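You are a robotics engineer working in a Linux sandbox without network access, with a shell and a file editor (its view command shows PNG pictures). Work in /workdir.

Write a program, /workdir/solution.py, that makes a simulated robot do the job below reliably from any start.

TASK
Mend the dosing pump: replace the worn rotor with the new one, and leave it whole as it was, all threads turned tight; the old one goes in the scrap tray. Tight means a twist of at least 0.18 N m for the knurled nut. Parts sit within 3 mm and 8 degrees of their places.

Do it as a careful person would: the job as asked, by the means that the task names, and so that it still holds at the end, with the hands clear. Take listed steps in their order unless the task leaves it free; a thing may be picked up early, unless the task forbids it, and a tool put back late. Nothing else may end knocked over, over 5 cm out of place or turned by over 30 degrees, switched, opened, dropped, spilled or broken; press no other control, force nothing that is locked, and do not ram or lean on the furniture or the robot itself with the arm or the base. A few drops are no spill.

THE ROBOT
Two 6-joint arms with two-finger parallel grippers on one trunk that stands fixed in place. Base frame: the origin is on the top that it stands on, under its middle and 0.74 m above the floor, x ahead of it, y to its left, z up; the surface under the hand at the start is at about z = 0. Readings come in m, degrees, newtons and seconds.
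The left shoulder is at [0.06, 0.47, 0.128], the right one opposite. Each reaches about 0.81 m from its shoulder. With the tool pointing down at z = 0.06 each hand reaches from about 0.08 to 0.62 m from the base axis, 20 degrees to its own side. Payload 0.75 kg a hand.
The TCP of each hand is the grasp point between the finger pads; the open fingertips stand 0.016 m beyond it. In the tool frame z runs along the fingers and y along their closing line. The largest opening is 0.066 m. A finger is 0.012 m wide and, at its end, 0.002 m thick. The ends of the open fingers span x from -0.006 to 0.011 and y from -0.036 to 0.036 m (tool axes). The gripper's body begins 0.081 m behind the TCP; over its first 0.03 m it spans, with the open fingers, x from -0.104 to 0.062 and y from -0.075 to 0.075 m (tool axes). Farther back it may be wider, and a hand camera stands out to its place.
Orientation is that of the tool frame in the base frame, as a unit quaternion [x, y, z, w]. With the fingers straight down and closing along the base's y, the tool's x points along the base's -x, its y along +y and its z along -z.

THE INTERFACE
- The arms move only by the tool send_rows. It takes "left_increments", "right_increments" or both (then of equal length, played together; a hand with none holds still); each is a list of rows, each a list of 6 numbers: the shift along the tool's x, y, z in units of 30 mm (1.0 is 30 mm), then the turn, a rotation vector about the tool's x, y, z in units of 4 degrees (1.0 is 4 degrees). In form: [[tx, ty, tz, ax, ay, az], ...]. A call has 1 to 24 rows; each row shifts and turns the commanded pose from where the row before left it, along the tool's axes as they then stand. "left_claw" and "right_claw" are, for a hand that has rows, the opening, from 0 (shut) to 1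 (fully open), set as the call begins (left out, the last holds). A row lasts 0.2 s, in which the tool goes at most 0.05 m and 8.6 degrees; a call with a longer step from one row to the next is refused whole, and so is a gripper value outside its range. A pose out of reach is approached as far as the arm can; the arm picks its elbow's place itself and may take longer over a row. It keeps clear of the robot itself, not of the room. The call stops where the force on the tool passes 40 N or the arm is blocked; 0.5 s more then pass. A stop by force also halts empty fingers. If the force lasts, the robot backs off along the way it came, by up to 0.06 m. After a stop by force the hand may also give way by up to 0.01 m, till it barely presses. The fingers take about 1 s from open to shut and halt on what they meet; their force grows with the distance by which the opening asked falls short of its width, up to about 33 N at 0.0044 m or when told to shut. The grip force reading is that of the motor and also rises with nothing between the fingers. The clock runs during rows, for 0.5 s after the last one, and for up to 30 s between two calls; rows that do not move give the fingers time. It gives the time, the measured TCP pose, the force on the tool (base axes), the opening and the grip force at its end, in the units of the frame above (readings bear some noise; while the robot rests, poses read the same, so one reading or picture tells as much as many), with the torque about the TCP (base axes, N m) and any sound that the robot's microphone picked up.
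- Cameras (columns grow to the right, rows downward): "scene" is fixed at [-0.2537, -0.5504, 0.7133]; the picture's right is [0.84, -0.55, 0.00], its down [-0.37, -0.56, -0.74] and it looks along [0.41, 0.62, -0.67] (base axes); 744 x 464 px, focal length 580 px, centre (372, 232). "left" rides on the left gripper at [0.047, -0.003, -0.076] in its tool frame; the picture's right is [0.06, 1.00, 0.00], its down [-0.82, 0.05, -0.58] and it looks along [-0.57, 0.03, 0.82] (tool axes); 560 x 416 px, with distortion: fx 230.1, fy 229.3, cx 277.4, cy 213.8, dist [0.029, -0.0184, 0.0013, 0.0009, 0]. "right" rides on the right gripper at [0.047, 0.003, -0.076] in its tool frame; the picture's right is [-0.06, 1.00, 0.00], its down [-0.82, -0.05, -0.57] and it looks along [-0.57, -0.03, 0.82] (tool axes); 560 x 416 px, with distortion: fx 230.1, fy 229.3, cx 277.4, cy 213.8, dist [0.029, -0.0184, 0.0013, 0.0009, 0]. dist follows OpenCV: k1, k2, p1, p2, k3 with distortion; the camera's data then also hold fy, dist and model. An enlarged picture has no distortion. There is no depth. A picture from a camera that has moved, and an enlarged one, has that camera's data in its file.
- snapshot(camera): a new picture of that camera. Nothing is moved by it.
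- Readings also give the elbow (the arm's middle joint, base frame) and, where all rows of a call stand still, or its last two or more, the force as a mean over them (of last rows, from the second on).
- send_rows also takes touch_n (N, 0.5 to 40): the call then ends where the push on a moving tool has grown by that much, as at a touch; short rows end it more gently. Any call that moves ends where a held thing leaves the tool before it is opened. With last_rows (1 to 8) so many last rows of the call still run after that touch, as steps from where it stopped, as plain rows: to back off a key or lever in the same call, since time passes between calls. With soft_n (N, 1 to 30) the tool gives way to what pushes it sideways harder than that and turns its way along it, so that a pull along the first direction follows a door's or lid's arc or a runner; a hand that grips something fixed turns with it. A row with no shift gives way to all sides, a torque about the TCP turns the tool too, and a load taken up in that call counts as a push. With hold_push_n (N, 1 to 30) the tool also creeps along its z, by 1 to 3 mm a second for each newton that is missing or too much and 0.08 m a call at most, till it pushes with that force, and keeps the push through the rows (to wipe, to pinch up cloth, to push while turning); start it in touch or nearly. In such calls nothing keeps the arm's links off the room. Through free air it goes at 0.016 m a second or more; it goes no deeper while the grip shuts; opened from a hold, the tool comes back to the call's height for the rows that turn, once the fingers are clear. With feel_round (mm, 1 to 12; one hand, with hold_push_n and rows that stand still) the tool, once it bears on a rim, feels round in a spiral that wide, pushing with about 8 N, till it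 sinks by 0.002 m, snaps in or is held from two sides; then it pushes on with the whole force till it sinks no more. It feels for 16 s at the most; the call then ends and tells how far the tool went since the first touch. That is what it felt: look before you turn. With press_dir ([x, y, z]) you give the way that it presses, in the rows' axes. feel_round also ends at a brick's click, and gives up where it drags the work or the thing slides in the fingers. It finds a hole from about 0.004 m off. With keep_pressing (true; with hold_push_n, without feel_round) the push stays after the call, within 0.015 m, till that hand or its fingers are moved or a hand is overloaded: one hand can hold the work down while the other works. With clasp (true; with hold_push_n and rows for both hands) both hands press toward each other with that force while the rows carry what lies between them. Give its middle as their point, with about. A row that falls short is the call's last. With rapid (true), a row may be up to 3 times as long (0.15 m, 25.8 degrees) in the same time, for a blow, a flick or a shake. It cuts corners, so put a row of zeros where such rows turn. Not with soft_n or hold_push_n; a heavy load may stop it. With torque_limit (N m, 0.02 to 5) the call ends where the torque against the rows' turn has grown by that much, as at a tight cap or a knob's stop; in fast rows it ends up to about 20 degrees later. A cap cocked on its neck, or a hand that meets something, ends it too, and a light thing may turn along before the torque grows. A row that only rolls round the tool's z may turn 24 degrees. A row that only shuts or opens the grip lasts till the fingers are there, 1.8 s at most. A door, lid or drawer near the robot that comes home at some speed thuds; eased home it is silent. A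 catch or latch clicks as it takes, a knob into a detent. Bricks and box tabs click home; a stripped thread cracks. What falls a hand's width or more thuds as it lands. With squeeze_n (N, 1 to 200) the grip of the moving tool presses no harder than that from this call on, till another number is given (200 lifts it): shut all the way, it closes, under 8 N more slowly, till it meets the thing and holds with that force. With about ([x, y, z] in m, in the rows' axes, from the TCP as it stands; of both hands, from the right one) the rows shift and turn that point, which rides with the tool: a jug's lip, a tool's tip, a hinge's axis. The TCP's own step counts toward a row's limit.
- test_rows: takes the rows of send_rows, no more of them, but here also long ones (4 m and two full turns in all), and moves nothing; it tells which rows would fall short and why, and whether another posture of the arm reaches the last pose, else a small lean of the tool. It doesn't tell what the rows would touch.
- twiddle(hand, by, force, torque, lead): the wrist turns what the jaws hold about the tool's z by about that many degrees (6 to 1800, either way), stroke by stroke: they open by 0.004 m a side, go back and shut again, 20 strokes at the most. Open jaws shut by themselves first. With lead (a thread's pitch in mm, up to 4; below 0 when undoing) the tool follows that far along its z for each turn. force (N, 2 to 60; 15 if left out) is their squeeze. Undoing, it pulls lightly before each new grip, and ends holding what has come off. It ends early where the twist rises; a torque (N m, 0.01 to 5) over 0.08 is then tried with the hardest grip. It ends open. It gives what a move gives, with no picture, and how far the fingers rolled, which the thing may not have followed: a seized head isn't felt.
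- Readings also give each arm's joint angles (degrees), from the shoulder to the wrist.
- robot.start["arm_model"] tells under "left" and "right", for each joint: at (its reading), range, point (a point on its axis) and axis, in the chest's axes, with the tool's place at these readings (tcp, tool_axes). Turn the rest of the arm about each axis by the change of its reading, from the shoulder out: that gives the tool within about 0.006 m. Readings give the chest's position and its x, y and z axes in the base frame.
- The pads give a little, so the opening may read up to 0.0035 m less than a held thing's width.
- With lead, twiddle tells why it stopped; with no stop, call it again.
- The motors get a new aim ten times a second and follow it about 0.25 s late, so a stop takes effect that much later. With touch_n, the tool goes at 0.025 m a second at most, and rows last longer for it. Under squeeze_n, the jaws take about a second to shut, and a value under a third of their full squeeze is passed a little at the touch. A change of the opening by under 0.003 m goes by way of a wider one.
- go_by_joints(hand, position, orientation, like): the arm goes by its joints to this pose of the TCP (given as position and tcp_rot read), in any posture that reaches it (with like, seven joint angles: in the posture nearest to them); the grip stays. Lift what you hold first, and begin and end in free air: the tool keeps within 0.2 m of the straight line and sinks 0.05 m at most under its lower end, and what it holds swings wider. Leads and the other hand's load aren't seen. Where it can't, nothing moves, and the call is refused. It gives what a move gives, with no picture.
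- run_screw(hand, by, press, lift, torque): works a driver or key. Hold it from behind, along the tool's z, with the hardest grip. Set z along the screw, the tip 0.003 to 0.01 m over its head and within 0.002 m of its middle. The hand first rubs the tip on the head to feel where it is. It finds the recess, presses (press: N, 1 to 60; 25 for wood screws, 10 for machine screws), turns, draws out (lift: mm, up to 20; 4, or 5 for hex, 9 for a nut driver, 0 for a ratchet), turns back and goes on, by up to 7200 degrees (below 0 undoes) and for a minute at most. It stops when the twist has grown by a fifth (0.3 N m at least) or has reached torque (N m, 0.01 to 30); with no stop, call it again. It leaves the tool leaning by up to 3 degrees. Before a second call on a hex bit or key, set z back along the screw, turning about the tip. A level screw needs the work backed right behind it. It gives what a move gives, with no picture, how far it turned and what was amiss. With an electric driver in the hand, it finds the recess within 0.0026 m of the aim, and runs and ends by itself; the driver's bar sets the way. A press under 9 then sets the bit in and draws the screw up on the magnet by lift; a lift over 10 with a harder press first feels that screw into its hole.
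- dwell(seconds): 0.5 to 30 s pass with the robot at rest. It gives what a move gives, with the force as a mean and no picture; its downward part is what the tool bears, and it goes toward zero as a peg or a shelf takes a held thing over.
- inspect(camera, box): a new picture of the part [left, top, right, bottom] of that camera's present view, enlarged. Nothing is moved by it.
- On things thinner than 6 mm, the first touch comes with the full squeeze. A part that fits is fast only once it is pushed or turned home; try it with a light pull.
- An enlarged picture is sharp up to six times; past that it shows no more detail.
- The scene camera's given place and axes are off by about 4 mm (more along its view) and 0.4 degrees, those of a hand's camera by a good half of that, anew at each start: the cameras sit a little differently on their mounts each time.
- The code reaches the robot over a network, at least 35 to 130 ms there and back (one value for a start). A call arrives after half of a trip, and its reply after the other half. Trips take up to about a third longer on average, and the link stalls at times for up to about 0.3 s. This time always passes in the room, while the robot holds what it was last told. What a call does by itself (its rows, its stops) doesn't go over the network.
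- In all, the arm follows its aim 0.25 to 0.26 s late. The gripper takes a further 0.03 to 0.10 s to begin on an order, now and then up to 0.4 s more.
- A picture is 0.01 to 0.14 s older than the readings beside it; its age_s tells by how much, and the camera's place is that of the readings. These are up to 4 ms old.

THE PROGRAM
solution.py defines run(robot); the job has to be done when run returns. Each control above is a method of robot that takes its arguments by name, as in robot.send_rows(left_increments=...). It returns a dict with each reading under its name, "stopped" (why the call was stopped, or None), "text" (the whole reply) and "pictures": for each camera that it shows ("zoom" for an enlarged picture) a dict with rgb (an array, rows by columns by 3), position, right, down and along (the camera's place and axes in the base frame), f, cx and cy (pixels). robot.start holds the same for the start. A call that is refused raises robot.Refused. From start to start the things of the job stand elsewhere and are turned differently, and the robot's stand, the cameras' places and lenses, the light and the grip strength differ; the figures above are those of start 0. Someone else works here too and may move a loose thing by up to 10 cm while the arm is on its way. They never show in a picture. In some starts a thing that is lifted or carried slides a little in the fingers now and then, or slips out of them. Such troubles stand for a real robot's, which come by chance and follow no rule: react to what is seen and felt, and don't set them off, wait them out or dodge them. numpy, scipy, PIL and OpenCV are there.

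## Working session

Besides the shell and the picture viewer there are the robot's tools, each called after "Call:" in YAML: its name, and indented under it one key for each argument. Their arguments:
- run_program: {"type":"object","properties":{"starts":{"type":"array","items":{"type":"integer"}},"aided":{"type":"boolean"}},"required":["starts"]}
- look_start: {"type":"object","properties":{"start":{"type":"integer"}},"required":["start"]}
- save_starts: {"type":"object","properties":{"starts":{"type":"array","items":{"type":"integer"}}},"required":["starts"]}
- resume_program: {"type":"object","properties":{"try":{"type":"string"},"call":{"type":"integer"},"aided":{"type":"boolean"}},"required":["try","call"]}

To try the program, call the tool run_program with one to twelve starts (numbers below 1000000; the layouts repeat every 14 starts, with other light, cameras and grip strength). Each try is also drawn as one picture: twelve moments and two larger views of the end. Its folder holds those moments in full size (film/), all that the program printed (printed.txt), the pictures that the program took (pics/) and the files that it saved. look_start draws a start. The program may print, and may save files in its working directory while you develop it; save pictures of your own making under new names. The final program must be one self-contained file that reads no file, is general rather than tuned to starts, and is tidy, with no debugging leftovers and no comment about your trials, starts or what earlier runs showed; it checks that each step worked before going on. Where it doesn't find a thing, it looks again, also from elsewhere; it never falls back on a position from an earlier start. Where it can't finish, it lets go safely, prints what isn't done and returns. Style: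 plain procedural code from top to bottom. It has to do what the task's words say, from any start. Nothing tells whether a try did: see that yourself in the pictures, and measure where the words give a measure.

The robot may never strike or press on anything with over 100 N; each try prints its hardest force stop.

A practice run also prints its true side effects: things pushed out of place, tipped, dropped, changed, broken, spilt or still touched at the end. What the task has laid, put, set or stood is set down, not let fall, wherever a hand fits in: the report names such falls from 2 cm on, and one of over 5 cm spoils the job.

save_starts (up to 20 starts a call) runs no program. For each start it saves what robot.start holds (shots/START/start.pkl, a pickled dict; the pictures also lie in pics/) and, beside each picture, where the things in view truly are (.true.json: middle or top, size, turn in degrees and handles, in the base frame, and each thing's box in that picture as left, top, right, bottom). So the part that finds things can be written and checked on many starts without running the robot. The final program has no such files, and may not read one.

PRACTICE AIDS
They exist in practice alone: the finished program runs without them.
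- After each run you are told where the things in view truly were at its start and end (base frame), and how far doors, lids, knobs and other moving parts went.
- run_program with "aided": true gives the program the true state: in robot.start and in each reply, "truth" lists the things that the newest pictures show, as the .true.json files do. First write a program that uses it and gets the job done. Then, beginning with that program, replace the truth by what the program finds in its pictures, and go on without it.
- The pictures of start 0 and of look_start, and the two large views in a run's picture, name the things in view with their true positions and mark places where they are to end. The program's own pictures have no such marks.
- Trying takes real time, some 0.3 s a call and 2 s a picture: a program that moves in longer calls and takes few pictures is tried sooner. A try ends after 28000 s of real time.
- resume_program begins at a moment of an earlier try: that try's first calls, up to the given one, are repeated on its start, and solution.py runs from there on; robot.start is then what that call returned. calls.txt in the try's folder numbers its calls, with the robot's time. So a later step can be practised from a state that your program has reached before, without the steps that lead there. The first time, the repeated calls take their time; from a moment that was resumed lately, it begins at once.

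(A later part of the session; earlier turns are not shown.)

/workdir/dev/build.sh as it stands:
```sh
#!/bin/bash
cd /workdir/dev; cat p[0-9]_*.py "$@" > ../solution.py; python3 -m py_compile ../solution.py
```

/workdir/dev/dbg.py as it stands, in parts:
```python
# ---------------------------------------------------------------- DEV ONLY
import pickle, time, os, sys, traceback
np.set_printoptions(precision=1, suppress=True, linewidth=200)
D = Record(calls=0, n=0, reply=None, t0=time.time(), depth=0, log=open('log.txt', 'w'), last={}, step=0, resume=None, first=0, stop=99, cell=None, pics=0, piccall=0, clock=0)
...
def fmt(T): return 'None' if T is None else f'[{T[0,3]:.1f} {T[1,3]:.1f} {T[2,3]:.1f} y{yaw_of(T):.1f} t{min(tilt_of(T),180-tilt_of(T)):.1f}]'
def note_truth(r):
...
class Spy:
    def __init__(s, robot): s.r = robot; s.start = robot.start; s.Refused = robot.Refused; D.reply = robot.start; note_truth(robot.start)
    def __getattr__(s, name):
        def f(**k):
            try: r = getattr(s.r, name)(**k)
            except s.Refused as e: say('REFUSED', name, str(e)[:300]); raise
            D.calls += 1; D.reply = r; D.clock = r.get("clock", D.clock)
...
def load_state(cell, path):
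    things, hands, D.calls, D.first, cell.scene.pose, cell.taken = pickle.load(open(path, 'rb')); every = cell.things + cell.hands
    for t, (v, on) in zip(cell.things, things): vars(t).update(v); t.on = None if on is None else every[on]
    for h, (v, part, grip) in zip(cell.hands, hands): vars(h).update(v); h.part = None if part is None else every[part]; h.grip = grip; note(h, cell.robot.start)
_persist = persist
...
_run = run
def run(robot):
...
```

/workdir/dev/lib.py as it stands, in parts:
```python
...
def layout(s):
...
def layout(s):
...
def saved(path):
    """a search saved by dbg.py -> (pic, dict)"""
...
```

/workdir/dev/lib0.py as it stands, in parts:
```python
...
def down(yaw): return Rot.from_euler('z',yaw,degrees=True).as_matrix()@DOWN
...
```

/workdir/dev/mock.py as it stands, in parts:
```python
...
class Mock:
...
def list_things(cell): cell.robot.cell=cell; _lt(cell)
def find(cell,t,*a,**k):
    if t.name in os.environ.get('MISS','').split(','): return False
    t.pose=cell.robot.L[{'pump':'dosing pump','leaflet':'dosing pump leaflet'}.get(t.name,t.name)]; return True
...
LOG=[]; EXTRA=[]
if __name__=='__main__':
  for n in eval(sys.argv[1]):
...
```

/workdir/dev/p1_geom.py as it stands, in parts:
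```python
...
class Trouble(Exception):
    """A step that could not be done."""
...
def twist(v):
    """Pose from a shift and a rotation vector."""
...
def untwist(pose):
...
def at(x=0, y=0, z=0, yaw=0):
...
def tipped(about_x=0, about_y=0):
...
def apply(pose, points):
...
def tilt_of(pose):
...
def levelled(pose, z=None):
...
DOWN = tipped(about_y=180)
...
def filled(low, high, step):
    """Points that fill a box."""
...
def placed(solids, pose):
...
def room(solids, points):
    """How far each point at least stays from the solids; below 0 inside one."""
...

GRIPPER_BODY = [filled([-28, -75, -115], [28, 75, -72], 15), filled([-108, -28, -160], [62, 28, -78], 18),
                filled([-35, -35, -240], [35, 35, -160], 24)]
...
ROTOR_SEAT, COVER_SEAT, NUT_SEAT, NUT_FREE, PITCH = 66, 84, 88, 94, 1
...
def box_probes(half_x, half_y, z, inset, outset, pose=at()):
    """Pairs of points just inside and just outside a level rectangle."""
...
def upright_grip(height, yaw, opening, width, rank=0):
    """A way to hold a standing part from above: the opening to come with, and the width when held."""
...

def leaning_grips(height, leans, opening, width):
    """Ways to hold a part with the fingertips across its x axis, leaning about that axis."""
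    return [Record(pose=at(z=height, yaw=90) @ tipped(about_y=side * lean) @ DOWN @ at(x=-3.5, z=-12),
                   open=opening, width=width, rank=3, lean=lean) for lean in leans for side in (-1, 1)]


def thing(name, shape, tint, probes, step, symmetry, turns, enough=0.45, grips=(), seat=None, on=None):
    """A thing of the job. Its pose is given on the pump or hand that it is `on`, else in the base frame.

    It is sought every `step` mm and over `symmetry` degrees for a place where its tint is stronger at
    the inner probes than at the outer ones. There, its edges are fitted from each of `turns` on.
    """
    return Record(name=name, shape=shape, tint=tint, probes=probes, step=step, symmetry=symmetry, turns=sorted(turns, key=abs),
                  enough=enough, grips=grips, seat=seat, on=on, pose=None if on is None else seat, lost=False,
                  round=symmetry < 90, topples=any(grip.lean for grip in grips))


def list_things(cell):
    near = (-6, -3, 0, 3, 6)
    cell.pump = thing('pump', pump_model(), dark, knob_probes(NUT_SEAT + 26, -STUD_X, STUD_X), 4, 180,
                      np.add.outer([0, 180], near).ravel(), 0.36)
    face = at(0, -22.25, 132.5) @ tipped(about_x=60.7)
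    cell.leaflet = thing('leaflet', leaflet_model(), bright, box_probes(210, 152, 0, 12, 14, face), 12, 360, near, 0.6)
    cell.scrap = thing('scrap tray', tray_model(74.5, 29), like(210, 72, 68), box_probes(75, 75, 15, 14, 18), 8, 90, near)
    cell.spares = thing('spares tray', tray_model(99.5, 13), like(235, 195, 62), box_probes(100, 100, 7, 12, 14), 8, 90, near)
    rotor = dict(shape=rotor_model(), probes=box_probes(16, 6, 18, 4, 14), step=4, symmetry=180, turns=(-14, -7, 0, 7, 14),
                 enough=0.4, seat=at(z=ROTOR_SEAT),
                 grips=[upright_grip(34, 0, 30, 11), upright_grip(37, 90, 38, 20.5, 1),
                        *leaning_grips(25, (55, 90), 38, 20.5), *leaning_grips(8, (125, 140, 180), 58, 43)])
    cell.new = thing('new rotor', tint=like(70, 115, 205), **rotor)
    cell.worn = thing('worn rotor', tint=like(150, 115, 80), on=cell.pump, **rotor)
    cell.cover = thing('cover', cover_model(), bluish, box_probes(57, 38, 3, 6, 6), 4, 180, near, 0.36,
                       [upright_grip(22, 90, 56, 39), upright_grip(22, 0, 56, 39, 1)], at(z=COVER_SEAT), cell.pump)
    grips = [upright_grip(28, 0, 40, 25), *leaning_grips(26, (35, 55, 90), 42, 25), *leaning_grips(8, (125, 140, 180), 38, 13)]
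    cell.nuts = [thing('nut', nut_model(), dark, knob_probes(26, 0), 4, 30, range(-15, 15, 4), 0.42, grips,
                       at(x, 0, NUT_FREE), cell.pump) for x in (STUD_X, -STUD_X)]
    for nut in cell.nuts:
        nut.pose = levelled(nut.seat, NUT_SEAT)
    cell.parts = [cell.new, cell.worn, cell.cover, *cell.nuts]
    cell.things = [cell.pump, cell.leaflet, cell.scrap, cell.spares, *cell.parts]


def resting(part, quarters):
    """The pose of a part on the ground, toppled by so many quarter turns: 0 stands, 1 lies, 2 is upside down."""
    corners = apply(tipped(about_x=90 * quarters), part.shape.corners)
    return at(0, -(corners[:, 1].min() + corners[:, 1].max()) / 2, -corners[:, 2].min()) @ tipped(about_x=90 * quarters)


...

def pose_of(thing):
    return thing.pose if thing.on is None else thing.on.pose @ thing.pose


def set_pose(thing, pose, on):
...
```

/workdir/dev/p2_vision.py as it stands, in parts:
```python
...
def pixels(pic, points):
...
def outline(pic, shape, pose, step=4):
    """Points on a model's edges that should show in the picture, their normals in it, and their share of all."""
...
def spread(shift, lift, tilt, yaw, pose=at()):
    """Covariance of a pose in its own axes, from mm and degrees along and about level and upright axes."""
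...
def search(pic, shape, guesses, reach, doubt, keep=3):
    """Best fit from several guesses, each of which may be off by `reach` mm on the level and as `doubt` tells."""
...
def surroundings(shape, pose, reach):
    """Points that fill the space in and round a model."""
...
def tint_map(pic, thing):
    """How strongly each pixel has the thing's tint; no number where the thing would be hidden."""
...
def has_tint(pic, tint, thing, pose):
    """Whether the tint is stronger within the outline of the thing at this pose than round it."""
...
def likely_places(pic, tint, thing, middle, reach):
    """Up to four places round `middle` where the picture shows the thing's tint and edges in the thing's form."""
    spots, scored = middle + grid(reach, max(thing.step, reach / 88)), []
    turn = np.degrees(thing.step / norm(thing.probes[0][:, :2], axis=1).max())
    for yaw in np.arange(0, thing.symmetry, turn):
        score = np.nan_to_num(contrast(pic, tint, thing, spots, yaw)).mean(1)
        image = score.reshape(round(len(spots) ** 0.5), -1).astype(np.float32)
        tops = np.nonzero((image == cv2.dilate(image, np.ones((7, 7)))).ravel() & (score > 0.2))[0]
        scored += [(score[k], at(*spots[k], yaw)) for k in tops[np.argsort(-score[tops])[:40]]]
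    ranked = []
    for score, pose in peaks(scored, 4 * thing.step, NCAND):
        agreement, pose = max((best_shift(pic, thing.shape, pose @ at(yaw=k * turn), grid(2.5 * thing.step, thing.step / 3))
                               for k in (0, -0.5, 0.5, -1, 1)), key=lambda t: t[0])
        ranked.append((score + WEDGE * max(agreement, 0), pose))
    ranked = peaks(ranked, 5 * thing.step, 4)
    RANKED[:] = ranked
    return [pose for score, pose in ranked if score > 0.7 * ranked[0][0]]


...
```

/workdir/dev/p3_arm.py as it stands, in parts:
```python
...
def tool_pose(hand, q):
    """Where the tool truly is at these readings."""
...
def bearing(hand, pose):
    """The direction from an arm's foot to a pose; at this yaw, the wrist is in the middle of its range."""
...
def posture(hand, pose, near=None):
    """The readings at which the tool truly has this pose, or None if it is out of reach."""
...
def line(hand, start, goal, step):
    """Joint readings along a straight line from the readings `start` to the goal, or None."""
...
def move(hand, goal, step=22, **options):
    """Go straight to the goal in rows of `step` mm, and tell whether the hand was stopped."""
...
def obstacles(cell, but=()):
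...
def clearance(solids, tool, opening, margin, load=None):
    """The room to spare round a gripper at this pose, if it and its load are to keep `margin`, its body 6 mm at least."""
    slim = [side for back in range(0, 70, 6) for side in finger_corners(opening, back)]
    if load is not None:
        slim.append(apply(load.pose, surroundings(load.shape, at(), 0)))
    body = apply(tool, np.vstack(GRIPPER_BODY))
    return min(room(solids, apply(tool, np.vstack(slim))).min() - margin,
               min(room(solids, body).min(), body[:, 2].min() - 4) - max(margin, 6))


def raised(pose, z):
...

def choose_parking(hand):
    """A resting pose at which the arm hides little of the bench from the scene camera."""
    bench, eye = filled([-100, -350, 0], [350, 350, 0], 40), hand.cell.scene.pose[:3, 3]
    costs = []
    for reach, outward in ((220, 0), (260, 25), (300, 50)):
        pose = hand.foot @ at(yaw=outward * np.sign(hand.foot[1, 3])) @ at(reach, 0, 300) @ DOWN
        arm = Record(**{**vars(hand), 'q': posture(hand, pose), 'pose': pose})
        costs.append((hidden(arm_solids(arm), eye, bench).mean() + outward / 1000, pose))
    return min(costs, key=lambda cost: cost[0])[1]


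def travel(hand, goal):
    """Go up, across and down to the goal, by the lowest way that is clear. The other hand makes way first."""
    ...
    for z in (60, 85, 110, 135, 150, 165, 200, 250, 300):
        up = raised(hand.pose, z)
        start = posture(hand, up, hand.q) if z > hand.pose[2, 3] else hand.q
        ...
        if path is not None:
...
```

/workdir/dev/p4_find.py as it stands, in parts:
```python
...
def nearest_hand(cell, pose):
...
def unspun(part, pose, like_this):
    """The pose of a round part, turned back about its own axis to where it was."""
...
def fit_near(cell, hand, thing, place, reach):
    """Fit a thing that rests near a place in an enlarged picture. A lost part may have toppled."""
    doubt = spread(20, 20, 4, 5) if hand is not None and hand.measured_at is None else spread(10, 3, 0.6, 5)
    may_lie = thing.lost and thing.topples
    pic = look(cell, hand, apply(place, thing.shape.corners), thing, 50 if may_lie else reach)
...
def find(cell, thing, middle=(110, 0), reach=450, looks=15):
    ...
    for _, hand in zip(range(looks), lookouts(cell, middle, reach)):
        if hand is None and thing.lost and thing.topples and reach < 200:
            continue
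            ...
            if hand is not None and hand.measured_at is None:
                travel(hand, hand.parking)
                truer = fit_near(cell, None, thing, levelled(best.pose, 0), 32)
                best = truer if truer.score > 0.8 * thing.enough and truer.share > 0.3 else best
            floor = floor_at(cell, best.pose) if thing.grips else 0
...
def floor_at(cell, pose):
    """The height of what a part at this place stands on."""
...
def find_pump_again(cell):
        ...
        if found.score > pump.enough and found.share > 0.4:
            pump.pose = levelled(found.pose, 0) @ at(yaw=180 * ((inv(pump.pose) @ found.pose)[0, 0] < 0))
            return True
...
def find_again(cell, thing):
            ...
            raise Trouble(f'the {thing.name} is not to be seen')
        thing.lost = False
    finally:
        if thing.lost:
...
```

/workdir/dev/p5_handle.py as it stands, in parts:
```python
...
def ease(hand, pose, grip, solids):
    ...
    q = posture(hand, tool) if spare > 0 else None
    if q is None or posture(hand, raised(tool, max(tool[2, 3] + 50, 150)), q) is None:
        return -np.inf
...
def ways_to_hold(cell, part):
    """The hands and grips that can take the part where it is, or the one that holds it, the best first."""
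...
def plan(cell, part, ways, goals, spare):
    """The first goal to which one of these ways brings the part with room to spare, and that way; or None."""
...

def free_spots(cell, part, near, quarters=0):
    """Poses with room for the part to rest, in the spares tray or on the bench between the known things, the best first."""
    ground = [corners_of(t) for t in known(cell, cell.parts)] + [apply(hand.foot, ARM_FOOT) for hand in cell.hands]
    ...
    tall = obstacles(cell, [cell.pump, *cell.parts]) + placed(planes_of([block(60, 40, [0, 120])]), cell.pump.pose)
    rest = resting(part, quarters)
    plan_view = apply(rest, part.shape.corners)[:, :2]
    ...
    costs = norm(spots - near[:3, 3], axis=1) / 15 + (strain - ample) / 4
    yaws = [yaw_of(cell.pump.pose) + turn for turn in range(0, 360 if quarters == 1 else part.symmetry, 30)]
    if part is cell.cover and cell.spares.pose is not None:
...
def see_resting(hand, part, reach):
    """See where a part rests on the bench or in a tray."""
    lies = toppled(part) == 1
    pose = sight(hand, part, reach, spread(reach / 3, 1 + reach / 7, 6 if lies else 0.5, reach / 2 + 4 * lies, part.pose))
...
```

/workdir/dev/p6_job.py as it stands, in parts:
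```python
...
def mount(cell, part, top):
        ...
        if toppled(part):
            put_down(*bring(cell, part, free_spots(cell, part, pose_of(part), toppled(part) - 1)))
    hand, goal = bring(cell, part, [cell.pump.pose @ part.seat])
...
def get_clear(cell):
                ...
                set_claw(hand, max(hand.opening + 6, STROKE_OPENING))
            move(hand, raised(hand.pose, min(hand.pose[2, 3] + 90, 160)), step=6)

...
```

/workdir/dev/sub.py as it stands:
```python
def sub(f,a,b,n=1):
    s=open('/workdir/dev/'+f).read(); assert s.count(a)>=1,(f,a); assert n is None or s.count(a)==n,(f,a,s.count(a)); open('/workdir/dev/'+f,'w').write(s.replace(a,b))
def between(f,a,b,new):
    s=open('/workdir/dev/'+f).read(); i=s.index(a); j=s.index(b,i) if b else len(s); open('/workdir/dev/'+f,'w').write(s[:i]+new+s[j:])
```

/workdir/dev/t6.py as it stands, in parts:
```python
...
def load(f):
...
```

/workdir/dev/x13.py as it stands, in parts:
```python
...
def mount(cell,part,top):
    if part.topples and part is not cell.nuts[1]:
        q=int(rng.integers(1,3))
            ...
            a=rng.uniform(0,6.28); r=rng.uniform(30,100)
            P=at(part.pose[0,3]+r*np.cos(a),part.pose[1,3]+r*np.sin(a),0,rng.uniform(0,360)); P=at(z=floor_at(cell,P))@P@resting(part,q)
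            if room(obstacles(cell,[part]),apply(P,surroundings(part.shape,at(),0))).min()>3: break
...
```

```bash
cd /workdir/dev; python3 - <<'E'
exec(open('sub.py').read())
sub('p2_vision.py','NCAND','100'); sub('p2_vision.py','WEDGE','2'); sub('p2_vision.py','    RANKED[:] = ranked\n','')
# rests
sub('p1_geom.py','''enough=0.45, grips=(), seat=None, on=None):''','''enough=0.45, grips=(), seat=None, on=None, rests=(0,)):''')
sub('p1_geom.py','''    the inner probes than at the outer ones. There, its edges are fitted from each of `turns` on.
''','''    the inner probes than at the outer ones. There, its edges are fitted from each of `turns` on.
    `rests` are the tilts at which it comes to rest: standing, lying and upside down.
''')
sub('p1_geom.py','''                  round=symmetry < 90, topples=any(grip.lean for grip in grips))''','''                  round=symmetry < 90, rests=rests)''')
sub('p1_geom.py','''enough=0.4, seat=at(z=ROTOR_SEAT),''','''enough=0.4, seat=at(z=ROTOR_SEAT), rests=(0, 90, 180),''')
sub('p1_geom.py','''box_probes(57, 38, 3, 6, 6), 4, 180, near, 0.36,
                       [upright_grip(22, 90, 56, 39), upright_grip(22, 0, 56, 39, 1)], at(z=COVER_SEAT), cell.pump)''','''box_probes(57, 38, 3, 6, 6), 4, 360, near, 0.36,
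                       [upright_grip(22, yaw, 56, 39, yaw % 180 == 0) for yaw in (0, 90, 180, 270)], at(z=COVER_SEAT), cell.pump)''')
sub('p1_geom.py','(35, 55, 90), 42, 25)','(35, 55, 75), 42, 25)')
sub('p1_geom.py','''at(x, 0, NUT_FREE), cell.pump) for x''','''at(x, 0, NUT_FREE), cell.pump, (0, 73, 180)) for x''')
between('p1_geom.py','def resting(','def pose_of(','''def resting(part, tilt):
    """The pose of a part that touches the ground at this tilt, with its middle over the origin."""
    corners = apply(tipped(about_x=tilt), part.shape.corners)
    return at(0, -(corners[:, 1].min() + corners[:, 1].max()) / 2, -corners[:, 2].min()) @ tipped(about_x=tilt)


def toppled(part):
    """The tilt at which a part rests, or would if it were let go."""
    return min(part.rests, key=lambda rest: abs(rest - tilt_of(pose_of(part))))


''')
between('p4_find.py','    may_lie = thing.lost','def find(','''    falls = thing.rests[1:] if thing.lost else ()
    pic = look(cell, hand, apply(place, thing.shape.corners), thing, 50 if falls else reach)
    turns = range(0, 180, 10) if thing.symmetry == 180 and thing.grips else thing.turns
    finds = [search(pic, thing.shape, [place @ at(yaw=yaw) for yaw in turns], reach, doubt, keep=4)]
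    for tilt in falls:
        rest = resting(thing, tilt)
        guesses = [place @ at(yaw=yaw) @ rest @ at(yaw=spin) for yaw in range(0, 360, 10) for spin in (0, 10, 20)[:1 + 2 * thing.round]]
        finds.append(search(pic, thing.shape, guesses, 2 * reach, spread(10, 2, 5 if tilt < 180 else 1, 8, rest), keep=8))
        finds[-1].pose = unspun(thing, finds[-1].pose, finds[-1].guess)
    return max(finds, key=merit)


def righted(pose, eye):
    """Where a level thing is that a camera at `eye`, tilted by an unknown angle, sees at this pose."""
    return levelled(at(*eye) @ twist(np.r_[0, 0, 0, np.cross(pose[:3, 2], [0, 0, 1])]) @ at(*-eye) @ pose, 0)


''')
sub('p4_find.py','''thing.lost and thing.topples and reach < 200''','''thing.lost and thing.rests[1:] and reach < 200''')
sub('p4_find.py','''                travel(hand, hand.parking)
                truer = fit_near(cell, None, thing, levelled(best.pose, 0), 32)
''','''                best.pose = righted(best.pose, pic.pose[:3, 3])
                travel(hand, hand.parking)
                truer = fit_near(cell, None, thing, best.pose, 45)
''')
sub('p4_find.py','''levelled(found.pose, 0) @ at(yaw=180 * ((inv(pump.pose) @ found.pose)[0, 0] < 0))''','''levelled(found.pose, 0)''')
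sub('p4_find.py','''        thing.lost = False
    finally:''','''        if (inv(last) @ pose_of(thing))[0, 0] < 0:
            thing.pose = thing.pose @ at(yaw=180)
        thing.lost = False
    finally:''')
sub('p5_handle.py','''def free_spots(cell, part, near, quarters=0):
    """Poses with room for the part to rest, in''','''def free_spots(cell, part, near, tilt=0):
    """Poses with room for the part at this tilt, in''')
sub('p5_handle.py','rest = resting(part, quarters)','rest = resting(part, tilt)')
sub('p5_handle.py','360 if quarters == 1 else part.symmetry','360 if tilt % 180 else part.symmetry')
sub('p5_handle.py','lies = toppled(part) == 1','lies = toppled(part) % 180 > 0')
sub('p6_job.py','free_spots(cell, part, pose_of(part), toppled(part) - 1)','free_spots(cell, part, pose_of(part), 90 if toppled(part) == 180 else 0)')
# reach
sub('p3_arm.py','''def choose_parking(hand):''','''def outward(hand, pose, by):
    """A pose shifted away from an arm's foot."""
    return at(*apply(at(yaw=bearing(hand, pose)), np.array([by, 0, 0]))) @ pose


def above(hand, pose, z):
    """A pose raised to the height z, and drawn back as far as the arm's reach asks."""
    poses = [outward(hand, raised(pose, z), -back) for back in (0, 10, 25, 45)]
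    return next((p for p in poses if z > pose[2, 3] and posture(hand, p) is not None), poses[0])


def choose_parking(hand):''')
between('p3_arm.py','        up = raised(hand.pose, z)',None,'''        up, over = above(hand, hand.pose, z), above(hand, goal, z)
        start = posture(hand, up, hand.q) if z > hand.pose[2, 3] else hand.q
        path = None if start is None else line(hand, start, over, 20)
        if path is not None:
            spare = min(clearance(solids, tool_pose(hand, q), hand.opening, 12, hand.part) for q in path)
            routes.append((round(spare), up, over))
            if spare > 0:
                break
    if not routes:
        raise Trouble(f'a pose is out of the reach of the {hand.name} hand')
    _, up, over = max(routes, key=lambda route: route[0])
    for pose, step in ((up, 12), (over, 22), (goal, 12)):
        if norm(untwist(inv(pose) @ hand.pose) * [1, 1, 1, 57, 57, 57]) > 4 and move(hand, pose, step):
            raise Trouble(f'the {hand.name} hand was stopped on its way')
''')
sub('p5_handle.py','posture(hand, raised(tool, max(tool[2, 3] + 50, 150)), q)','posture(hand, outward(hand, raised(tool, max(tool[2, 3] + 55, 150)), 10), q)')
sub('p6_job.py','move(hand, raised(hand.pose, min(hand.pose[2, 3] + 90, 160)), step=6)','move(hand, above(hand, hand.pose, min(hand.pose[2, 3] + 90, 160)), step=6)')
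E
sed -i 's/resting(part,q)/resting(part,part.rests[q])/; s/part.topples/part.rests[1:]/' x13.py
cat > x17.py <<'E'
exec(open('lib.py').read())
import os
cell=Record(); list_things(cell); nut=cell.nuts[0]; nut.on=None
def look(cell,hand,*a): return PIC
seen=set(); ims=[]
for f in sorted(glob.glob('/workdir/runs/026_start11/o/*.pkl'))+sorted(glob.glob('/workdir/runs/025_start8/o/*.pkl')):
    d=pickle.load(open(f,'rb')); lo=332 if '026' in f else 342
    if d['call']<lo or d['name']!='nut' or (f[:28],d['n']) in seen or d['pose'][2,3]>450: continue
    tr=[t for t in d['truth'] if t['name']=='knurled nut' and t.get('tilt',0)>20]
    if not tr: continue
    c=np.array(tr[0]['centre'])*1000
    if norm(d['guesses'][0][:2,3]-c[:2])>40: continue
    seen.add((f[:28],d['n'])); PIC,_=saved(f); nut.lost=True; t=time.time()
    tint=tint_map(PIC,nut); pl=likely_places(PIC,tint,nut,np.r_[c[:2],2],40)
    if not pl: print(f[-22:],'no place'); continue
    r=fit_near(cell,Record(measured_at=1),nut,pl[0],12)
    print(f[-22:],f'{time.time()-t:.0f}s cam z {PIC.pose[2,3]:.0f} place off {pl[0][:2,3]-c[:2]} score {r.score:.2f}/{r.share:.2f} tilt {tilt_of(r.pose):.0f} heading {np.degrees(np.arctan2(r.pose[1,2],r.pose[0,2])):.0f} off',apply(r.pose,np.array([0,0,15.75]))-c,has_tint(PIC,tint,nut,r.pose),flush=True)
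    im=PIC.rgb.astype(np.uint8).copy()
    for u in pixels(PIC,outline(PIC,nut.shape,r.pose,4)[0]).round().astype(int): im[u[1],u[0]]=(255,0,0); im[u[1],u[0]+1]=(255,0,0)
    u=pixels(PIC,c).astype(int).clip(110,PIC.size-110); ims.append(im[u[1]-110:u[1]+110,u[0]-110:u[0]+110,::-1])
ims=ims[:5]+ims[-5:]
cv2.imwrite('/workdir/m.png',np.vstack([np.hstack(ims[:5]),np.hstack(ims[5:])]))
E
export OMP_NUM_THREADS=1; timeout 550 python3 mock.py "range(14)" > o1.txt 2>&1 & timeout 500 python3 x17.py; wait; cut -c1-330 o1.txt | sed 's/span140,-140 //g'
```

```text
start11/o/0332_086.pkl 28s cam z 153 place off [  4.67 -15.33] score 0.66/0.95 tilt 73 heading 117 off [-2.13 -2.43  0.54] True
start11/o/0338_087.pkl 14s cam z 273 place off [-8.67  3.33] score 0.63/1.00 tilt 74 heading 118 off [-3.35 -1.79  1.34] True
start11/o/0346_090.pkl 29s cam z 162 place off [-10.  14.] score 0.72/1.00 tilt 73 heading 118 off [-0.78  0.15 -0.49] True
start11/o/0355_091.pkl 12s cam z 268 place off [-8.67  7.33] score 0.67/1.00 tilt 74 heading 118 off [-3.17 -1.65  1.09] True
start11/o/0359_094.pkl 12s cam z 275 place off [-8.67  2.  ] score 0.51/1.00 tilt 74 heading 118 off [-3.57 -1.71  1.73] True
start11/o/0363_097.pkl 27s cam z 160 place off [-8.67 11.33] score 0.74/1.00 tilt 73 heading 118 off [-1.87 -0.66 -0.3 ] True
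start11/o/0369_098.pkl 13s cam z 271 place off [-8.67  7.33] score 0.65/1.00 tilt 74 heading 117 off [-3.3  -1.24  1.3 ] True
start11/o/0372_101.pkl 13s cam z 275 place off [-8.67  2.  ] score 0.56/1.00 tilt 74 heading 118 off [-3.76 -1.21  1.56] True
start11/o/0378_104.pkl 13s cam z 270 place off [-7.33 14.  ] score 0.55/1.00 tilt 74 heading 118 off [-0.01  1.61  1.67] True
start11/o/0384_107.pkl 11s cam z 275 place off [  0.67 -14.  ] score 0.51/1.00 tilt 71 heading 121 off [-15.29   6.43   0.61] True
start11/o/0387_110.pkl 11s cam z 272 place off [-7.33 11.33] score 0.67/1.00 tilt 73 heading 118 off [-3.61 -0.83  1.87] True
start11/o/0390_113.pkl 12s cam z 277 place off [  3.33 -14.  ] score 0.62/1.00 tilt 74 heading 117 off [-2.88 -2.36  1.35] True
start11/o/0394_116.pkl 11s cam z 274 place off [-12.67   4.67] score 0.61/1.00 tilt 74 heading 117 off [-4.42 -2.11  1.71] True
start11/o/0402_119.pkl 26s cam z 151 place off [-10.    15.33] score 0.84/1.00 tilt 73 heading 118 off [-1.11  0.41 -0.81] True
start11/o/0411_120.pkl 14s cam z 266 place off [-10.   6.] score 0.64/1.00 tilt 74 heading 117 off [-3.21 -2.93  1.08] True
start11/o/0414_123.pkl 12s cam z 278 place off [-8.67  2.  ] score 0.57/1.00 tilt 74 heading 117 off [-3.4  -1.56  1.48] True
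start11/o/0422_126.pkl 26s cam z 158 place off [-8.67 12.67] score 0.65/1.00 tilt 74 heading 118 off [-0.83 -0.11 -0.06] True
_start8/o/0350_084.pkl 30s cam z 275 place off [-6.    7.33] score 0.70/1.00 tilt 180 heading -97 off [-3.51 -1.49  0.06] True
_start8/o/0356_086.pkl 27s cam z 274 place off [-7.33  4.67] score 0.75/1.00 tilt 180 heading -120 off [-3.32 -1.33  0.6 ] True
_start8/o/0364_088.pkl 39s cam z 265 place off [-4.67  4.67] score 0.67/1.00 tilt 179 heading -67 off [-3.65 -1.53  0.52] True
_start8/o/0372_090.pkl 28s cam z 275 place off [-8.67 -2.  ] score 0.62/1.00 tilt 179 heading -36 off [-4.59 -2.63  0.03] True
_start8/o/0380_094.pkl 20s cam z 279 place off [-2.    7.33] score 0.67/0.89 tilt 180 heading -74 off [-2.84  1.4   1.62] True
_start8/o/0386_097.pkl 35s cam z 276 place off [-2. -2.] score 0.76/1.00 tilt 180 heading -69 off [-3.31 -2.44 -0.74] True
_start8/o/0391_099.pkl 27s cam z 273 place off [-8.67  6.  ] score 0.73/1.00 tilt 179 heading -63 off [-3.38 -1.81  0.09] True
_start8/o/0423_115.pkl 7s cam z 375 place off [-14.   2.] score 0.71/0.48 tilt 180 heading 47 off [-4.25 -2.57  1.66] True
0 629s 258c real69 worst21 nut:rr0y89>(172,-135,0) nut:lr0y-91>(124,147,0) cover:lrFalsey-1>(283,211,0) worn:rr0y89>(110,-239,4) new:lr0y-15>(133,1,66) cover:lrFalsey-8>(133,1,84) nut:rr0y-61>(132,-45,94) nut:lr0y59>(134,47,94)
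1 631s 266c real56 worst13 nut:lr0y-86>(193,-3,0) nut:lr0y-86>(227,319,4) cover:lrFalsey-176>(80,273,0) RELAY l [190.0 -50.0 0.0 yaw 154.0 tilt 0.0] worn:rr0y154>(147,-176,4) T10 new:lr0y-84>(160,123,66) cover:lrFalsey-86>(160,123,84) nut:lr0y-56>(163,77,94) nut:lr0y-56>(157,169,94)
2 613s 255c real56 worst20 nut:rr0y63>(247,-124,0) nut:lr0y-87>(243,158,0) cover:lrFalsey3>(275,262,0) worn:rr0y93>(163,-217,4) new:lr0y-150>(155,2,66) cover:lrFalsey-9>(155,2,84) nut:rr0y93>(157,-44,94) nut:lr0y-57>(153,48,94)
3 613s 253c real50 worst19 nut:lr0y-74>(133,156,0) nut:rr0y76>(111,-114,0) cover:rrFalsey166>(72,-259,4) worn:lr0y-104>(81,266,4) new:rr0y77>(162,21,66) cover:rrFalsey-166>(162,21,84) nut:lr0y-104>(173,66,94) nut:rr0y106>(151,-24,94)
4 623s 254c real53 worst25 nut:rr0y89>(264,-141,0) nut:lr0y-91>(286,151,0) cover:lrFalsey179>(165,265,4) worn:rr0y89>(154,-222,4) new:lr0y-86>(165,-5,66) cover:lrFalsey-96>(165,-5,84) nut:rr0y179>(164,-51,94) nut:lr0y-151>(166,41,94)
5 618s 254c real50 worst20 nut:rr0y78>(217,-123,0) nut:lr0y-72>(79,215,4) cover:lrFalsey-162>(243,191,0) worn:rr0y108>(128,-257,4) new:lr0y25>(153,1,66) cover:lrFalsey-3>(153,1,84) nut:rr0y78>(167,-43,94) nut:lr0y-72>(139,45,94)
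6 623s 268c real56 worst14 nut:rr0y88>(246,-163,0) nut:rr0y88>(250,-111,0) cover:rrTruey88>(98,-267,0) worn:rr0y88>(243,-354,4) RELAY l [188.0 30.0 0.0 yaw -2.0 tilt 0.0] new:rr0y-2>(118,-117,66) cover:rrTruey178>(118,-117,84) nut:rr0y88>(116,-163,94) nut:rr0y88>(120,-71,94)
7 630s 256c real52 worst16 nut:rr0y70>(168,-103,0) nut:lr0y-80>(242,127,0) cover:lrFalsey-170>(160,232,4) worn:rr0y100>(180,-251,4) new:lr0y16>(150,32,66) cover:lrFalsey-83>(150,32,84) nut:rr0y130>(158,-13,94) nut:lr0y70>(142,77,94)
8 610s 253c real49 worst24 nut:rr0y66>(204,-290,0) nut:lr0y-84>(222,124,0) cover:rrTruey66>(243,-198,0) worn:rr0y66>(76,-226,4) new:lr0y-67>(163,-18,66) cover:rrTruey126>(163,-18,84) nut:rr0y36>(144,-60,94) nut:lr0y-24>(182,24,94)
9 627s 258c real48 worst16 nut:rr0y83>(258,-68,0) nut:lr0y-67>(130,244,4) cover:lrTruey-97>(214,138,0) worn:rr0y83>(176,-238,4) new:lr0y-86>(134,8,66) cover:lrFalsey-97>(134,8,84) nut:rr0y83>(128,-38,94) nut:lr0y-67>(140,54,94)
```

View /workdir/m.png

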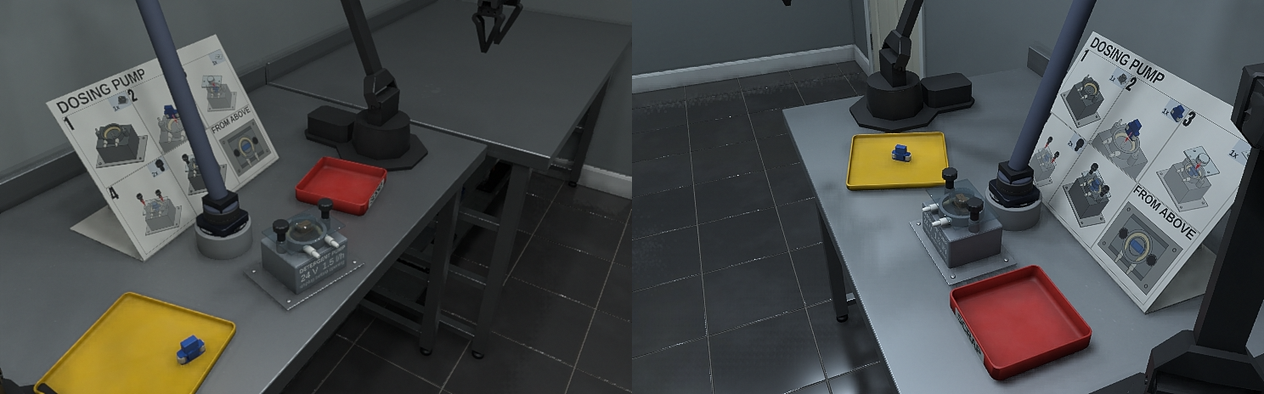

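```bash
cd /workdir/dev; python3 - <<'E'
exec(open('sub.py').read())
sub('p1_geom.py','yaw % 180 == 0) for yaw in (0, 90, 180, 270)]','rank) for yaw, rank in ((90, 0), (270, 0), (0, 1), (180, 1))]')
sub('dbg.py',"things, hands, D.calls, D.first, cell.scene.pose, cell.taken = pickle.load(open(path, 'rb')); every","things, hands, D.calls, D.first, *more = pickle.load(open(path, 'rb'))\n    if more: cell.scene.pose, cell.taken = more\n    every")
sub('dbg.py',"vars(t).update(v); t.on","t.pose = v['pose']; t.on")
E
cat > xr.py <<'E'
D.resume = '/workdir/runs/026_start11/ck7.pkl'
def tighten(cell, nut): raise Enough
E
./build.sh dbg.py xr.py; sed -n '330,334p' ../runs/026_start11/calls.txt | cut -c1-120
```

```text
330 746.0 s send_rows
331 746.0 s inspect
332 746.2 s inspect
333 747.0 s snapshot
334 748.6 s send_rows
```

Call:
resume_program:
  try: "026_start11"
  call: 332
  aided: true

```text
start 11: the program crashed; ended at 743 s after 0 calls; force stops 0; side effects: none; picture: runs/027_start11/film.png
truly, at the start (base frame, m): dosing pump middle [0.153, 0.019, 0.05], turned -60.0 degrees; new rotor middle [0.191, 0.245, 0.02], turned -132.0 degrees; pump cover middle [0.153, 0.019, 0.094], turned -60.0 degrees; knurled nut middle [0.13, 0.059, 0.104], turned -60.0 degrees; knurled nut middle [0.176, -0.021, 0.104], turned -60.0 degrees; worn rotor middle [0.153, 0.019, 0.082], turned -60.0 degrees; scrap tray top [0.142, -0.216, 0.004], turned -115.0 degrees; dosing pump leaflet middle [0.392, -0.063, 0.133], turned -93.0 degrees; scrap tray middle [0.142, -0.216, 0.015], turned -115.0 degrees; spares tray middle [0.119, 0.278, 0.007], turned -91.0 degrees
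truly, at the end (base frame, m): dosing pump middle [0.153, 0.019, 0.05], turned -60.0 degrees; new rotor middle [0.153, 0.019, 0.082], turned -60.0 degrees; pump cover middle [0.154, 0.019, 0.094], turned -59.0 degrees; knurled nut middle [0.252, 0.117, 0.016], turned -72.0 degrees; knurled nut middle [0.268, -0.02, 0.011], turned 154.0 degrees; worn rotor middle [0.145, -0.217, 0.02], turned -115.0 degrees; scrap tray top [0.142, -0.216, 0.004], turned -115.0 degrees; dosing pump leaflet middle [0.392, -0.063, 0.133], turned -93.0 degrees; scrap tray middle [0.142, -0.216, 0.015], turned -115.0 degrees; spares tray middle [0.119, 0.278, 0.007], turned -91.0 degrees
Traceback (most recent call last):
  File "solution.py", line 1625, in run
    try: _run(Spy(robot))
         ~~~~^^^^^^^^^^^^
  File "solution.py", line 1485, in run
    cell.scene = prepared(robot.start['pictures']['scene'], camera_pose(robot.start['pictures']['scene']))
                          ~~~~~~~~~~~~~~~~~~~~~~~^^^^^^^^^
KeyError: 'scene'
```

```bash
cd /workdir/dev; python3 - <<'E'
exec(open('sub.py').read())
sub('dbg.py',"D.reply = robot.start; note_truth(robot.start)","""D.reply = robot.start; note_truth(robot.start)
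    def borrow(s):
        shot = pickle.load(open('/workdir/shots/0/start.pkl', 'rb')); k = D.resume.split('start')[1].split('/')[0]
        pics = {c: {**json.load(open(f'{os.path.dirname(D.resume)}/pics/000_{c}.json')), 'rgb': shot['pictures'][c]['rgb']} for c in ('scene', 'left', 'right')}
        s.start = {**shot, **s.start, 'pictures': pics}; return s""")
sub('dbg.py',"_run(Spy(robot))","_run(Spy(robot).borrow() if D.resume else Spy(robot))")
sub('dbg.py',"import pickle, time,","import json, pickle, time,")
E
./build.sh dbg.py xr.py; head -c 600 ../runs/026_start11/pics/000_scene.json
```

```text
{"position": [-0.3416, -0.4557, 0.7135], "right": [0.7125, -0.7017, 0.0], "down": [-0.4641, -0.4713, -0.75], "along": [0.5262, 0.5344, -0.6615], "f": 625.2, "cx": 372.0, "cy": 232.0, "age_s": 0.025}
```

Call:
resume_program:
  try: "026_start11"
  call: 332
  aided: true

```text
start 11: the program ran to its end; ended at 893 s after 23 calls; force stops 0; side effects: none; picture: runs/028_start11/film.png
truly, at the start (base frame, m): dosing pump middle [0.153, 0.019, 0.05], turned -60.0 degrees; new rotor middle [0.191, 0.245, 0.02], turned -132.0 degrees; pump cover middle [0.153, 0.019, 0.094], turned -60.0 degrees; knurled nut middle [0.13, 0.059, 0.104], turned -60.0 degrees; knurled nut middle [0.176, -0.021, 0.104], turned -60.0 degrees; worn rotor middle [0.153, 0.019, 0.082], turned -60.0 degrees; scrap tray top [0.142, -0.216, 0.004], turned -115.0 degrees; dosing pump leaflet middle [0.392, -0.063, 0.133], turned -93.0 degrees; scrap tray middle [0.142, -0.216, 0.015], turned -115.0 degrees; spares tray middle [0.119, 0.278, 0.007], turned -91.0 degrees
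truly, at the end (base frame, m): dosing pump middle [0.153, 0.019, 0.05], turned -60.0 degrees; new rotor middle [0.153, 0.019, 0.082], turned -60.0 degrees; pump cover middle [0.154, 0.019, 0.094], turned -59.0 degrees; knurled nut middle [0.252, 0.117, 0.016], turned -72.0 degrees; knurled nut middle [0.268, -0.02, 0.011], turned 154.0 degrees; worn rotor middle [0.145, -0.217, 0.02], turned -115.0 degrees; scrap tray top [0.142, -0.216, 0.004], turned -115.0 degrees; spares tray middle [0.119, 0.278, 0.007], turned -91.0 degrees; scrap tray middle [0.142, -0.216, 0.015], turned -115.0 degrees
#325 0s STEP 7 fasten nut real 1
#325 0s REFUSED send_rows row 1 steps farther than a row can; nothing moved
#332 754s TROUBLE the nut is not where it was @ fasten mount bring take see_resting
#341 764s TROUBLE no hand can take the nut to its place @ fasten mount bring
#342 764s TROUBLE no hand can take the nut to its place @ fasten mount bring
#343 764s TROUBLE no hand can take the nut to its place @ fasten mount bring
#344 764s STEP 8 get_clear  real 274
#344 764s STEP 9 park  real 274
Stopped because no hand can take the nut to its place. Not done: fit and tighten the first nut; fit and tighten the second nut; get clear and check the scrap tray
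#347 893s END pics 11 real 281
```

```bash
cd /workdir/dev; sed -i "s/h.grip = grip; note(h, cell.robot.start)/h.grip = grip; note(h, cell.robot.start); h.aim = h.q/" dbg.py; cat > x18.py <<'E'
import sys
src=open('mock.py').read().replace("if __name__=='__main__':","if 0:"); exec(src)
rng=np.random.default_rng(1); TOT={}
def set_aside(cell,part):
    h=nearest_hand(cell,pose_of(part)); ways=ways_to_hold(cell,part); goals=free_spots(cell,part,pose_of(part),0)
    w,g=plan(cell,part,ways,goals,10) or plan(cell,part,ways,goals,0); set_pose(part,g,None); LOG.append(f'{part.name[0]}{w.hand.name[0]}({g[0,3]:.0f},{g[1,3]:.0f})')
def scrap(cell,part): set_pose(part,cell.scrap.pose@at(z=4),None)
def tighten(cell,nut): pass
def survey(cell):
    for t in (cell.leaflet,cell.pump,cell.spares,cell.scrap,cell.new): find(cell,t)
def finish(cell): pass
def mount(cell,part,top):
    P0=part.pose
    for tilt in part.rests:
        ok=0; N=12
        for k in range(N):
          for _ in range(200):
            a=rng.uniform(0,6.28); r=rng.uniform(30,100)
            P=at(P0[0,3]+r*np.cos(a),P0[1,3]+r*np.sin(a),0,rng.uniform(0,360)); P=at(z=floor_at(cell,P))@P@resting(part,tilt)
            if room(obstacles(cell,[part]),apply(P,surroundings(part.shape,at(),0))).min()>3: break
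          part.pose=P; ok+=bool(ways_to_hold(cell,part))
        t=TOT.setdefault((part.name,tilt),[0,0]); t[0]+=ok; t[1]+=N
        if ok<N: LOG.append(f'{part.name[:3]}{tilt}:{N-ok}')
    part.on=cell.pump; part.pose=levelled(part.seat,NUT_SEAT) if part.round else part.seat
for n in eval(sys.argv[1]):
    R=Mock(n); R.L=layout(n); LOG.clear(); t=time.time(); run(R)
    print(n,' '.join(LOG),flush=True)
print(TOT)
E
export OMP_NUM_THREADS=1; time (python3 x18.py "range(7)" > o1.txt 2>&1 & python3 x18.py "range(7,14)" > o2.txt 2>&1; wait); cat o1.txt o2.txt
```

```text
0 nr(172,-135) nl(124,147) cl(283,211) cov0:2 nut73:1 nut73:2
1 nl(193,-3) nl(227,319) cl(80,273) new0:2 new90:6 new180:3 nut73:3 nut73:2
2 nr(247,-124) nl(243,158) cl(275,262) cov0:3 nut73:7 nut73:1
3 nl(133,156) nr(111,-114) cr(72,-259) nut73:3 nut73:5 nut180:1
4 nr(264,-141) nl(286,151) cl(165,265) new90:1 new180:1 nut73:4 nut73:3
5 nr(217,-123) nl(79,215) cl(243,191) new180:2 cov0:2 nut73:5 nut73:1
6 nr(246,-163) nr(250,-111) cr(98,-267) nut73:2 nut73:1
{('new rotor', 0): [82, 84], ('new rotor', 90): [77, 84], ('new rotor', 180): [78, 84], ('cover', 0): [77, 84], ('nut', 0): [168, 168], ('nut', 73): [128, 168], ('nut', 180): [167, 168]}
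7 nr(168,-103) nl(242,127) cl(160,232) nut73:2 nut73:7
8 nr(204,-290) nl(222,124) cr(243,-198) cov0:1 nut73:1
9 nr(258,-68) nl(130,244) cl(214,138) new90:1 new180:1 nut73:2 nut73:2
10 nl(66,151) nr(118,-99) cr(127,-244) new90:1 nut0:1 nut73:2 nut73:5
11 nr(246,-91) nl(250,119) cl(283,239) nut73:2 nut0:1 nut73:5
12 nl(9,195) nr(101,-187) cr(-20,-191) nut73:5
13 nr(153,-120) nl(237,102) cl(170,276) new90:3 nut73:1 nut73:2
{('new rotor', 0): [84, 84], ('new rotor', 90): [79, 84], ('new rotor', 180): [83, 84], ('cover', 0): [83, 84], ('nut', 0): [166, 168], ('nut', 73): [132, 168], ('nut', 180): [168, 168]}
real	9m13.247s
user	17m37.363s
sys	0m1.208s
```

```bash
cd /workdir/dev; python3 - <<'E'
exec(open('sub.py').read())
sub('p1_geom.py','filled([-28, -75, -115], [28, 75, -72], 15), filled([-108, -28, -160], [62, 28, -78], 18)','filled([-28, -75, -115], [28, 75, -80], 15), filled([-106, -28, -160], [62, 28, -80], 18)')
sub('p3_arm.py','for back in range(0, 70, 6) for side','for back in range(0, 90, 6) for side')
between('p1_geom.py','def leaning_grips(','def thing(','''def leaning_grips(height, leans, opening, width):
    """Ways to hold a part with the fingertips across its x axis, leaning about that axis."""
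    return [Record(pose=at(z=height, yaw=90) @ tipped(about_y=side * lean) @ DOWN @ at(x=-3.5, z=-12),
                   open=opening, width=width, rank=3, lean=lean) for lean in leans for side in (-1, 1)]


def endwise_grips(length, tilt):
    """Ways to hold a part that lies at this tilt by its two ends, which sets it level."""
    return [Record(pose=at(z=length / 2) @ tipped(about_x=-tilt) @ at(yaw=yaw) @ DOWN @ at(x=-3.5, z=-12),
                   open=length + 18, width=length, rank=4, lean=tilt) for yaw in (0, 180)]


''')
sub('p1_geom.py','*leaning_grips(8, (125, 140, 180), 38, 13)]','*leaning_grips(8, (125, 140, 180), 38, 13),\n             *endwise_grips(31.5, 73)]')
E
cat > x19.py <<'E'
import sys
src=open('mock.py').read().replace("if __name__=='__main__':","if 0:"); exec(src)
SP={0:[(172,-135),(124,147)],1:[(193,-3),(227,319)],2:[(247,-124),(243,158)],3:[(133,156),(111,-114)],4:[(264,-141),(286,151)],5:[(217,-123),(79,215)],6:[(246,-163),(250,-111)],7:[(168,-103),(242,127)],8:[(204,-290),(222,124)],9:[(258,-68),(130,244)],10:[(66,151),(118,-99)],11:[(246,-91),(250,119)],12:[(9,195),(101,-187)],13:[(153,-120),(237,102)]}
rng=np.random.default_rng(1); tot=[0,0,0]
def persist(cell,step,*a):
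    for t in (cell.leaflet,cell.pump,cell.spares,cell.scrap): find(cell,t)
    cell.new.on=cell.pump; cell.new.pose=cell.new.seat; set_pose(cell.worn,cell.scrap.pose,None)
    for nut,s in zip(cell.nuts,SP[N]): set_pose(nut,at(*s),None)
    for part in cell.nuts:
        P0=part.pose
        for k in range(12):
          for _ in range(200):
            a=rng.uniform(0,6.28); r=rng.uniform(30,100)
            P=at(P0[0,3]+r*np.cos(a),P0[1,3]+r*np.sin(a),0,rng.uniform(0,360)); P=at(z=floor_at(cell,P))@P@resting(part,73)
            if room(obstacles(cell,[part]),apply(P,surroundings(part.shape,at(),0))).min()>3: break
          part.pose=P; w=ways_to_hold(cell,part); tot[0]+=1; tot[1]+=any(x.grip.rank==3 for x in w); tot[2]+=bool(w)
          if not w: print(N,fmt(P),'pump frame',(inv(cell.pump.pose)@P)[:2,3].round(),'nearest',[t.name for t in cell.things if t is not part and room(placed(t.shape.bulk,pose_of(t)),P[None,:3,3]).min()<40])
        part.on=cell.pump; part.pose=levelled(part.seat,NUT_SEAT)
    raise SystemExit
for N in eval(sys.argv[1]):
    R=Mock(N); R.L=layout(N)
    try: run(R)
    except SystemExit: pass
print(tot)
E
export OMP_NUM_THREADS=1; time (python3 x19.py "range(7)" > o1.txt 2>&1 & python3 x19.py "range(7,14)" > o2.txt 2>&1; wait); cat o1.txt o2.txt
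```

```text
0 [63.5 98.9 6.6 yaw -98.5 tilt 73.0] pump frame [-97. -71.] nearest ['pump']
2 [257.3 -75.9 6.6 yaw 138.9 tilt 73.0] pump frame [83. 98.] nearest ['pump', 'leaflet']
2 [162.6 -124.7 6.6 yaw 138.2 tilt 73.0] pump frame [127.   1.] nearest ['scrap tray']
2 [174.6 -119.0 6.6 yaw -128.5 tilt 73.0] pump frame [122.  13.] nearest ['pump', 'scrap tray']
2 [195.7 -107.0 6.6 yaw -46.2 tilt 73.0] pump frame [111.  35.] nearest ['pump']
3 [90.4 150.0 6.6 yaw -151.4 tilt 73.0] pump frame [108. 101.] nearest []
3 [80.2 106.1 6.6 yaw -24.2 tilt 73.0] pump frame [ 63. 100.] nearest []
3 [65.1 -62.8 6.6 yaw -88.3 tilt 73.0] pump frame [-105.   74.] nearest ['pump']
4 [185.8 -107.7 6.6 yaw 35.4 tilt 73.0] pump frame [102.  23.] nearest ['pump', 'scrap tray']
6 [260.9 -182.8 6.6 yaw 37.1 tilt 73.0] pump frame [ 61. 145.] nearest ['leaflet']
[168, 138, 158]
7 [225.9 70.0 6.6 yaw 75.3 tilt 73.0] pump frame [-24.  81.] nearest ['pump']
10 [60.3 78.4 6.6 yaw -70.1 tilt 73.0] pump frame [ 23. 103.] nearest []
10 [51.8 -86.6 6.6 yaw 179.6 tilt 73.0] pump frame [-140.   80.] nearest []
10 [53.8 -51.1 6.6 yaw 64.9 tilt 73.0] pump frame [-105.   85.] nearest ['pump']
11 [187.2 -110.4 6.6 yaw 13.5 tilt 73.0] pump frame [129. -35.] nearest []
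11 [281.4 12.6 6.6 yaw -10.1 tilt 73.0] pump frame [ 70. 108.] nearest ['leaflet']
12 [8.6 258.1 6.6 yaw 45.1 tilt 73.0] pump frame [221. 108.] nearest ['scrap tray']
12 [92.1 271.9 10.6 yaw -64.3 tilt 73.0] pump frame [233.  24.] nearest ['scrap tray', 'worn rotor']
12 [82.4 202.1 10.6 yaw -28.1 tilt 73.0] pump frame [164.  35.] nearest ['scrap tray', 'worn rotor']
13 [217.9 -156.5 6.6 yaw -30.2 tilt 73.0] pump frame [178.  76.] nearest []
[168, 141, 158]
real	1m2.154s
user	1m59.323s
sys	0m0.773s
```

```bash
cd /workdir/dev; python3 - <<'E'
exec(open('sub.py').read())
sub('p1_geom.py','for yaw, rank in ((90, 0), (270, 0), (0, 1), (180, 1))], at(z=COVER_SEAT), cell.pump)','for yaw, rank in zip(range(0, 360, 45), (1, 3, 0, 3) * 2)],\n                       at(z=COVER_SEAT), cell.pump)')
E
./build.sh dbg.py xr.py
```

```text
(no output)
```

Call:
resume_program:
  try: "026_start11"
  call: 332
  aided: true

```text
start 11: the program ran to its end; ended at 915 s after 21 calls; force stops 0; side effects: none; picture: runs/029_start11/film.png
truly, at the start (base frame, m): dosing pump middle [0.153, 0.019, 0.05], turned -60.0 degrees; new rotor middle [0.191, 0.245, 0.02], turned -132.0 degrees; pump cover middle [0.153, 0.019, 0.094], turned -60.0 degrees; knurled nut middle [0.13, 0.059, 0.104], turned -60.0 degrees; knurled nut middle [0.176, -0.021, 0.104], turned -60.0 degrees; worn rotor middle [0.153, 0.019, 0.082], turned -60.0 degrees; scrap tray top [0.142, -0.216, 0.004], turned -115.0 degrees; dosing pump leaflet middle [0.392, -0.063, 0.133], turned -93.0 degrees; scrap tray middle [0.142, -0.216, 0.015], turned -115.0 degrees; spares tray middle [0.119, 0.278, 0.007], turned -91.0 degrees
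truly, at the end (base frame, m): dosing pump middle [0.153, 0.019, 0.05], turned -60.0 degrees; new rotor middle [0.153, 0.019, 0.082], turned -60.0 degrees; pump cover middle [0.154, 0.019, 0.094], turned -59.0 degrees; knurled nut middle [0.252, 0.117, 0.016], turned -72.0 degrees; knurled nut middle [0.268, -0.02, 0.011], turned 154.0 degrees; worn rotor middle [0.145, -0.217, 0.02], turned -115.0 degrees; scrap tray top [0.142, -0.216, 0.004], turned -115.0 degrees; spares tray middle [0.119, 0.278, 0.007], turned -91.0 degrees; scrap tray middle [0.142, -0.216, 0.015], turned -115.0 degrees
#325 0s STEP 7 fasten nut real 0
#330 747s TROUBLE the nut is not where it was @ fasten mount bring take see_resting
#339 757s TROUBLE no hand can take the nut to its place @ fasten mount bring
#340 757s TROUBLE no hand can take the nut to its place @ fasten mount bring
#341 757s TROUBLE no hand can take the nut to its place @ fasten mount bring
#342 757s TROUBLE no hand can take the nut to its place @ fasten mount bring
#343 757s STEP 8 get_clear  real 261
#343 757s STEP 9 park  real 261
Stopped because no hand can take the nut to its place. Not done: fit and tighten the first nut; fit and tighten the second nut; get clear and check the scrap tray
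#346 915s END pics 12 real 265
```

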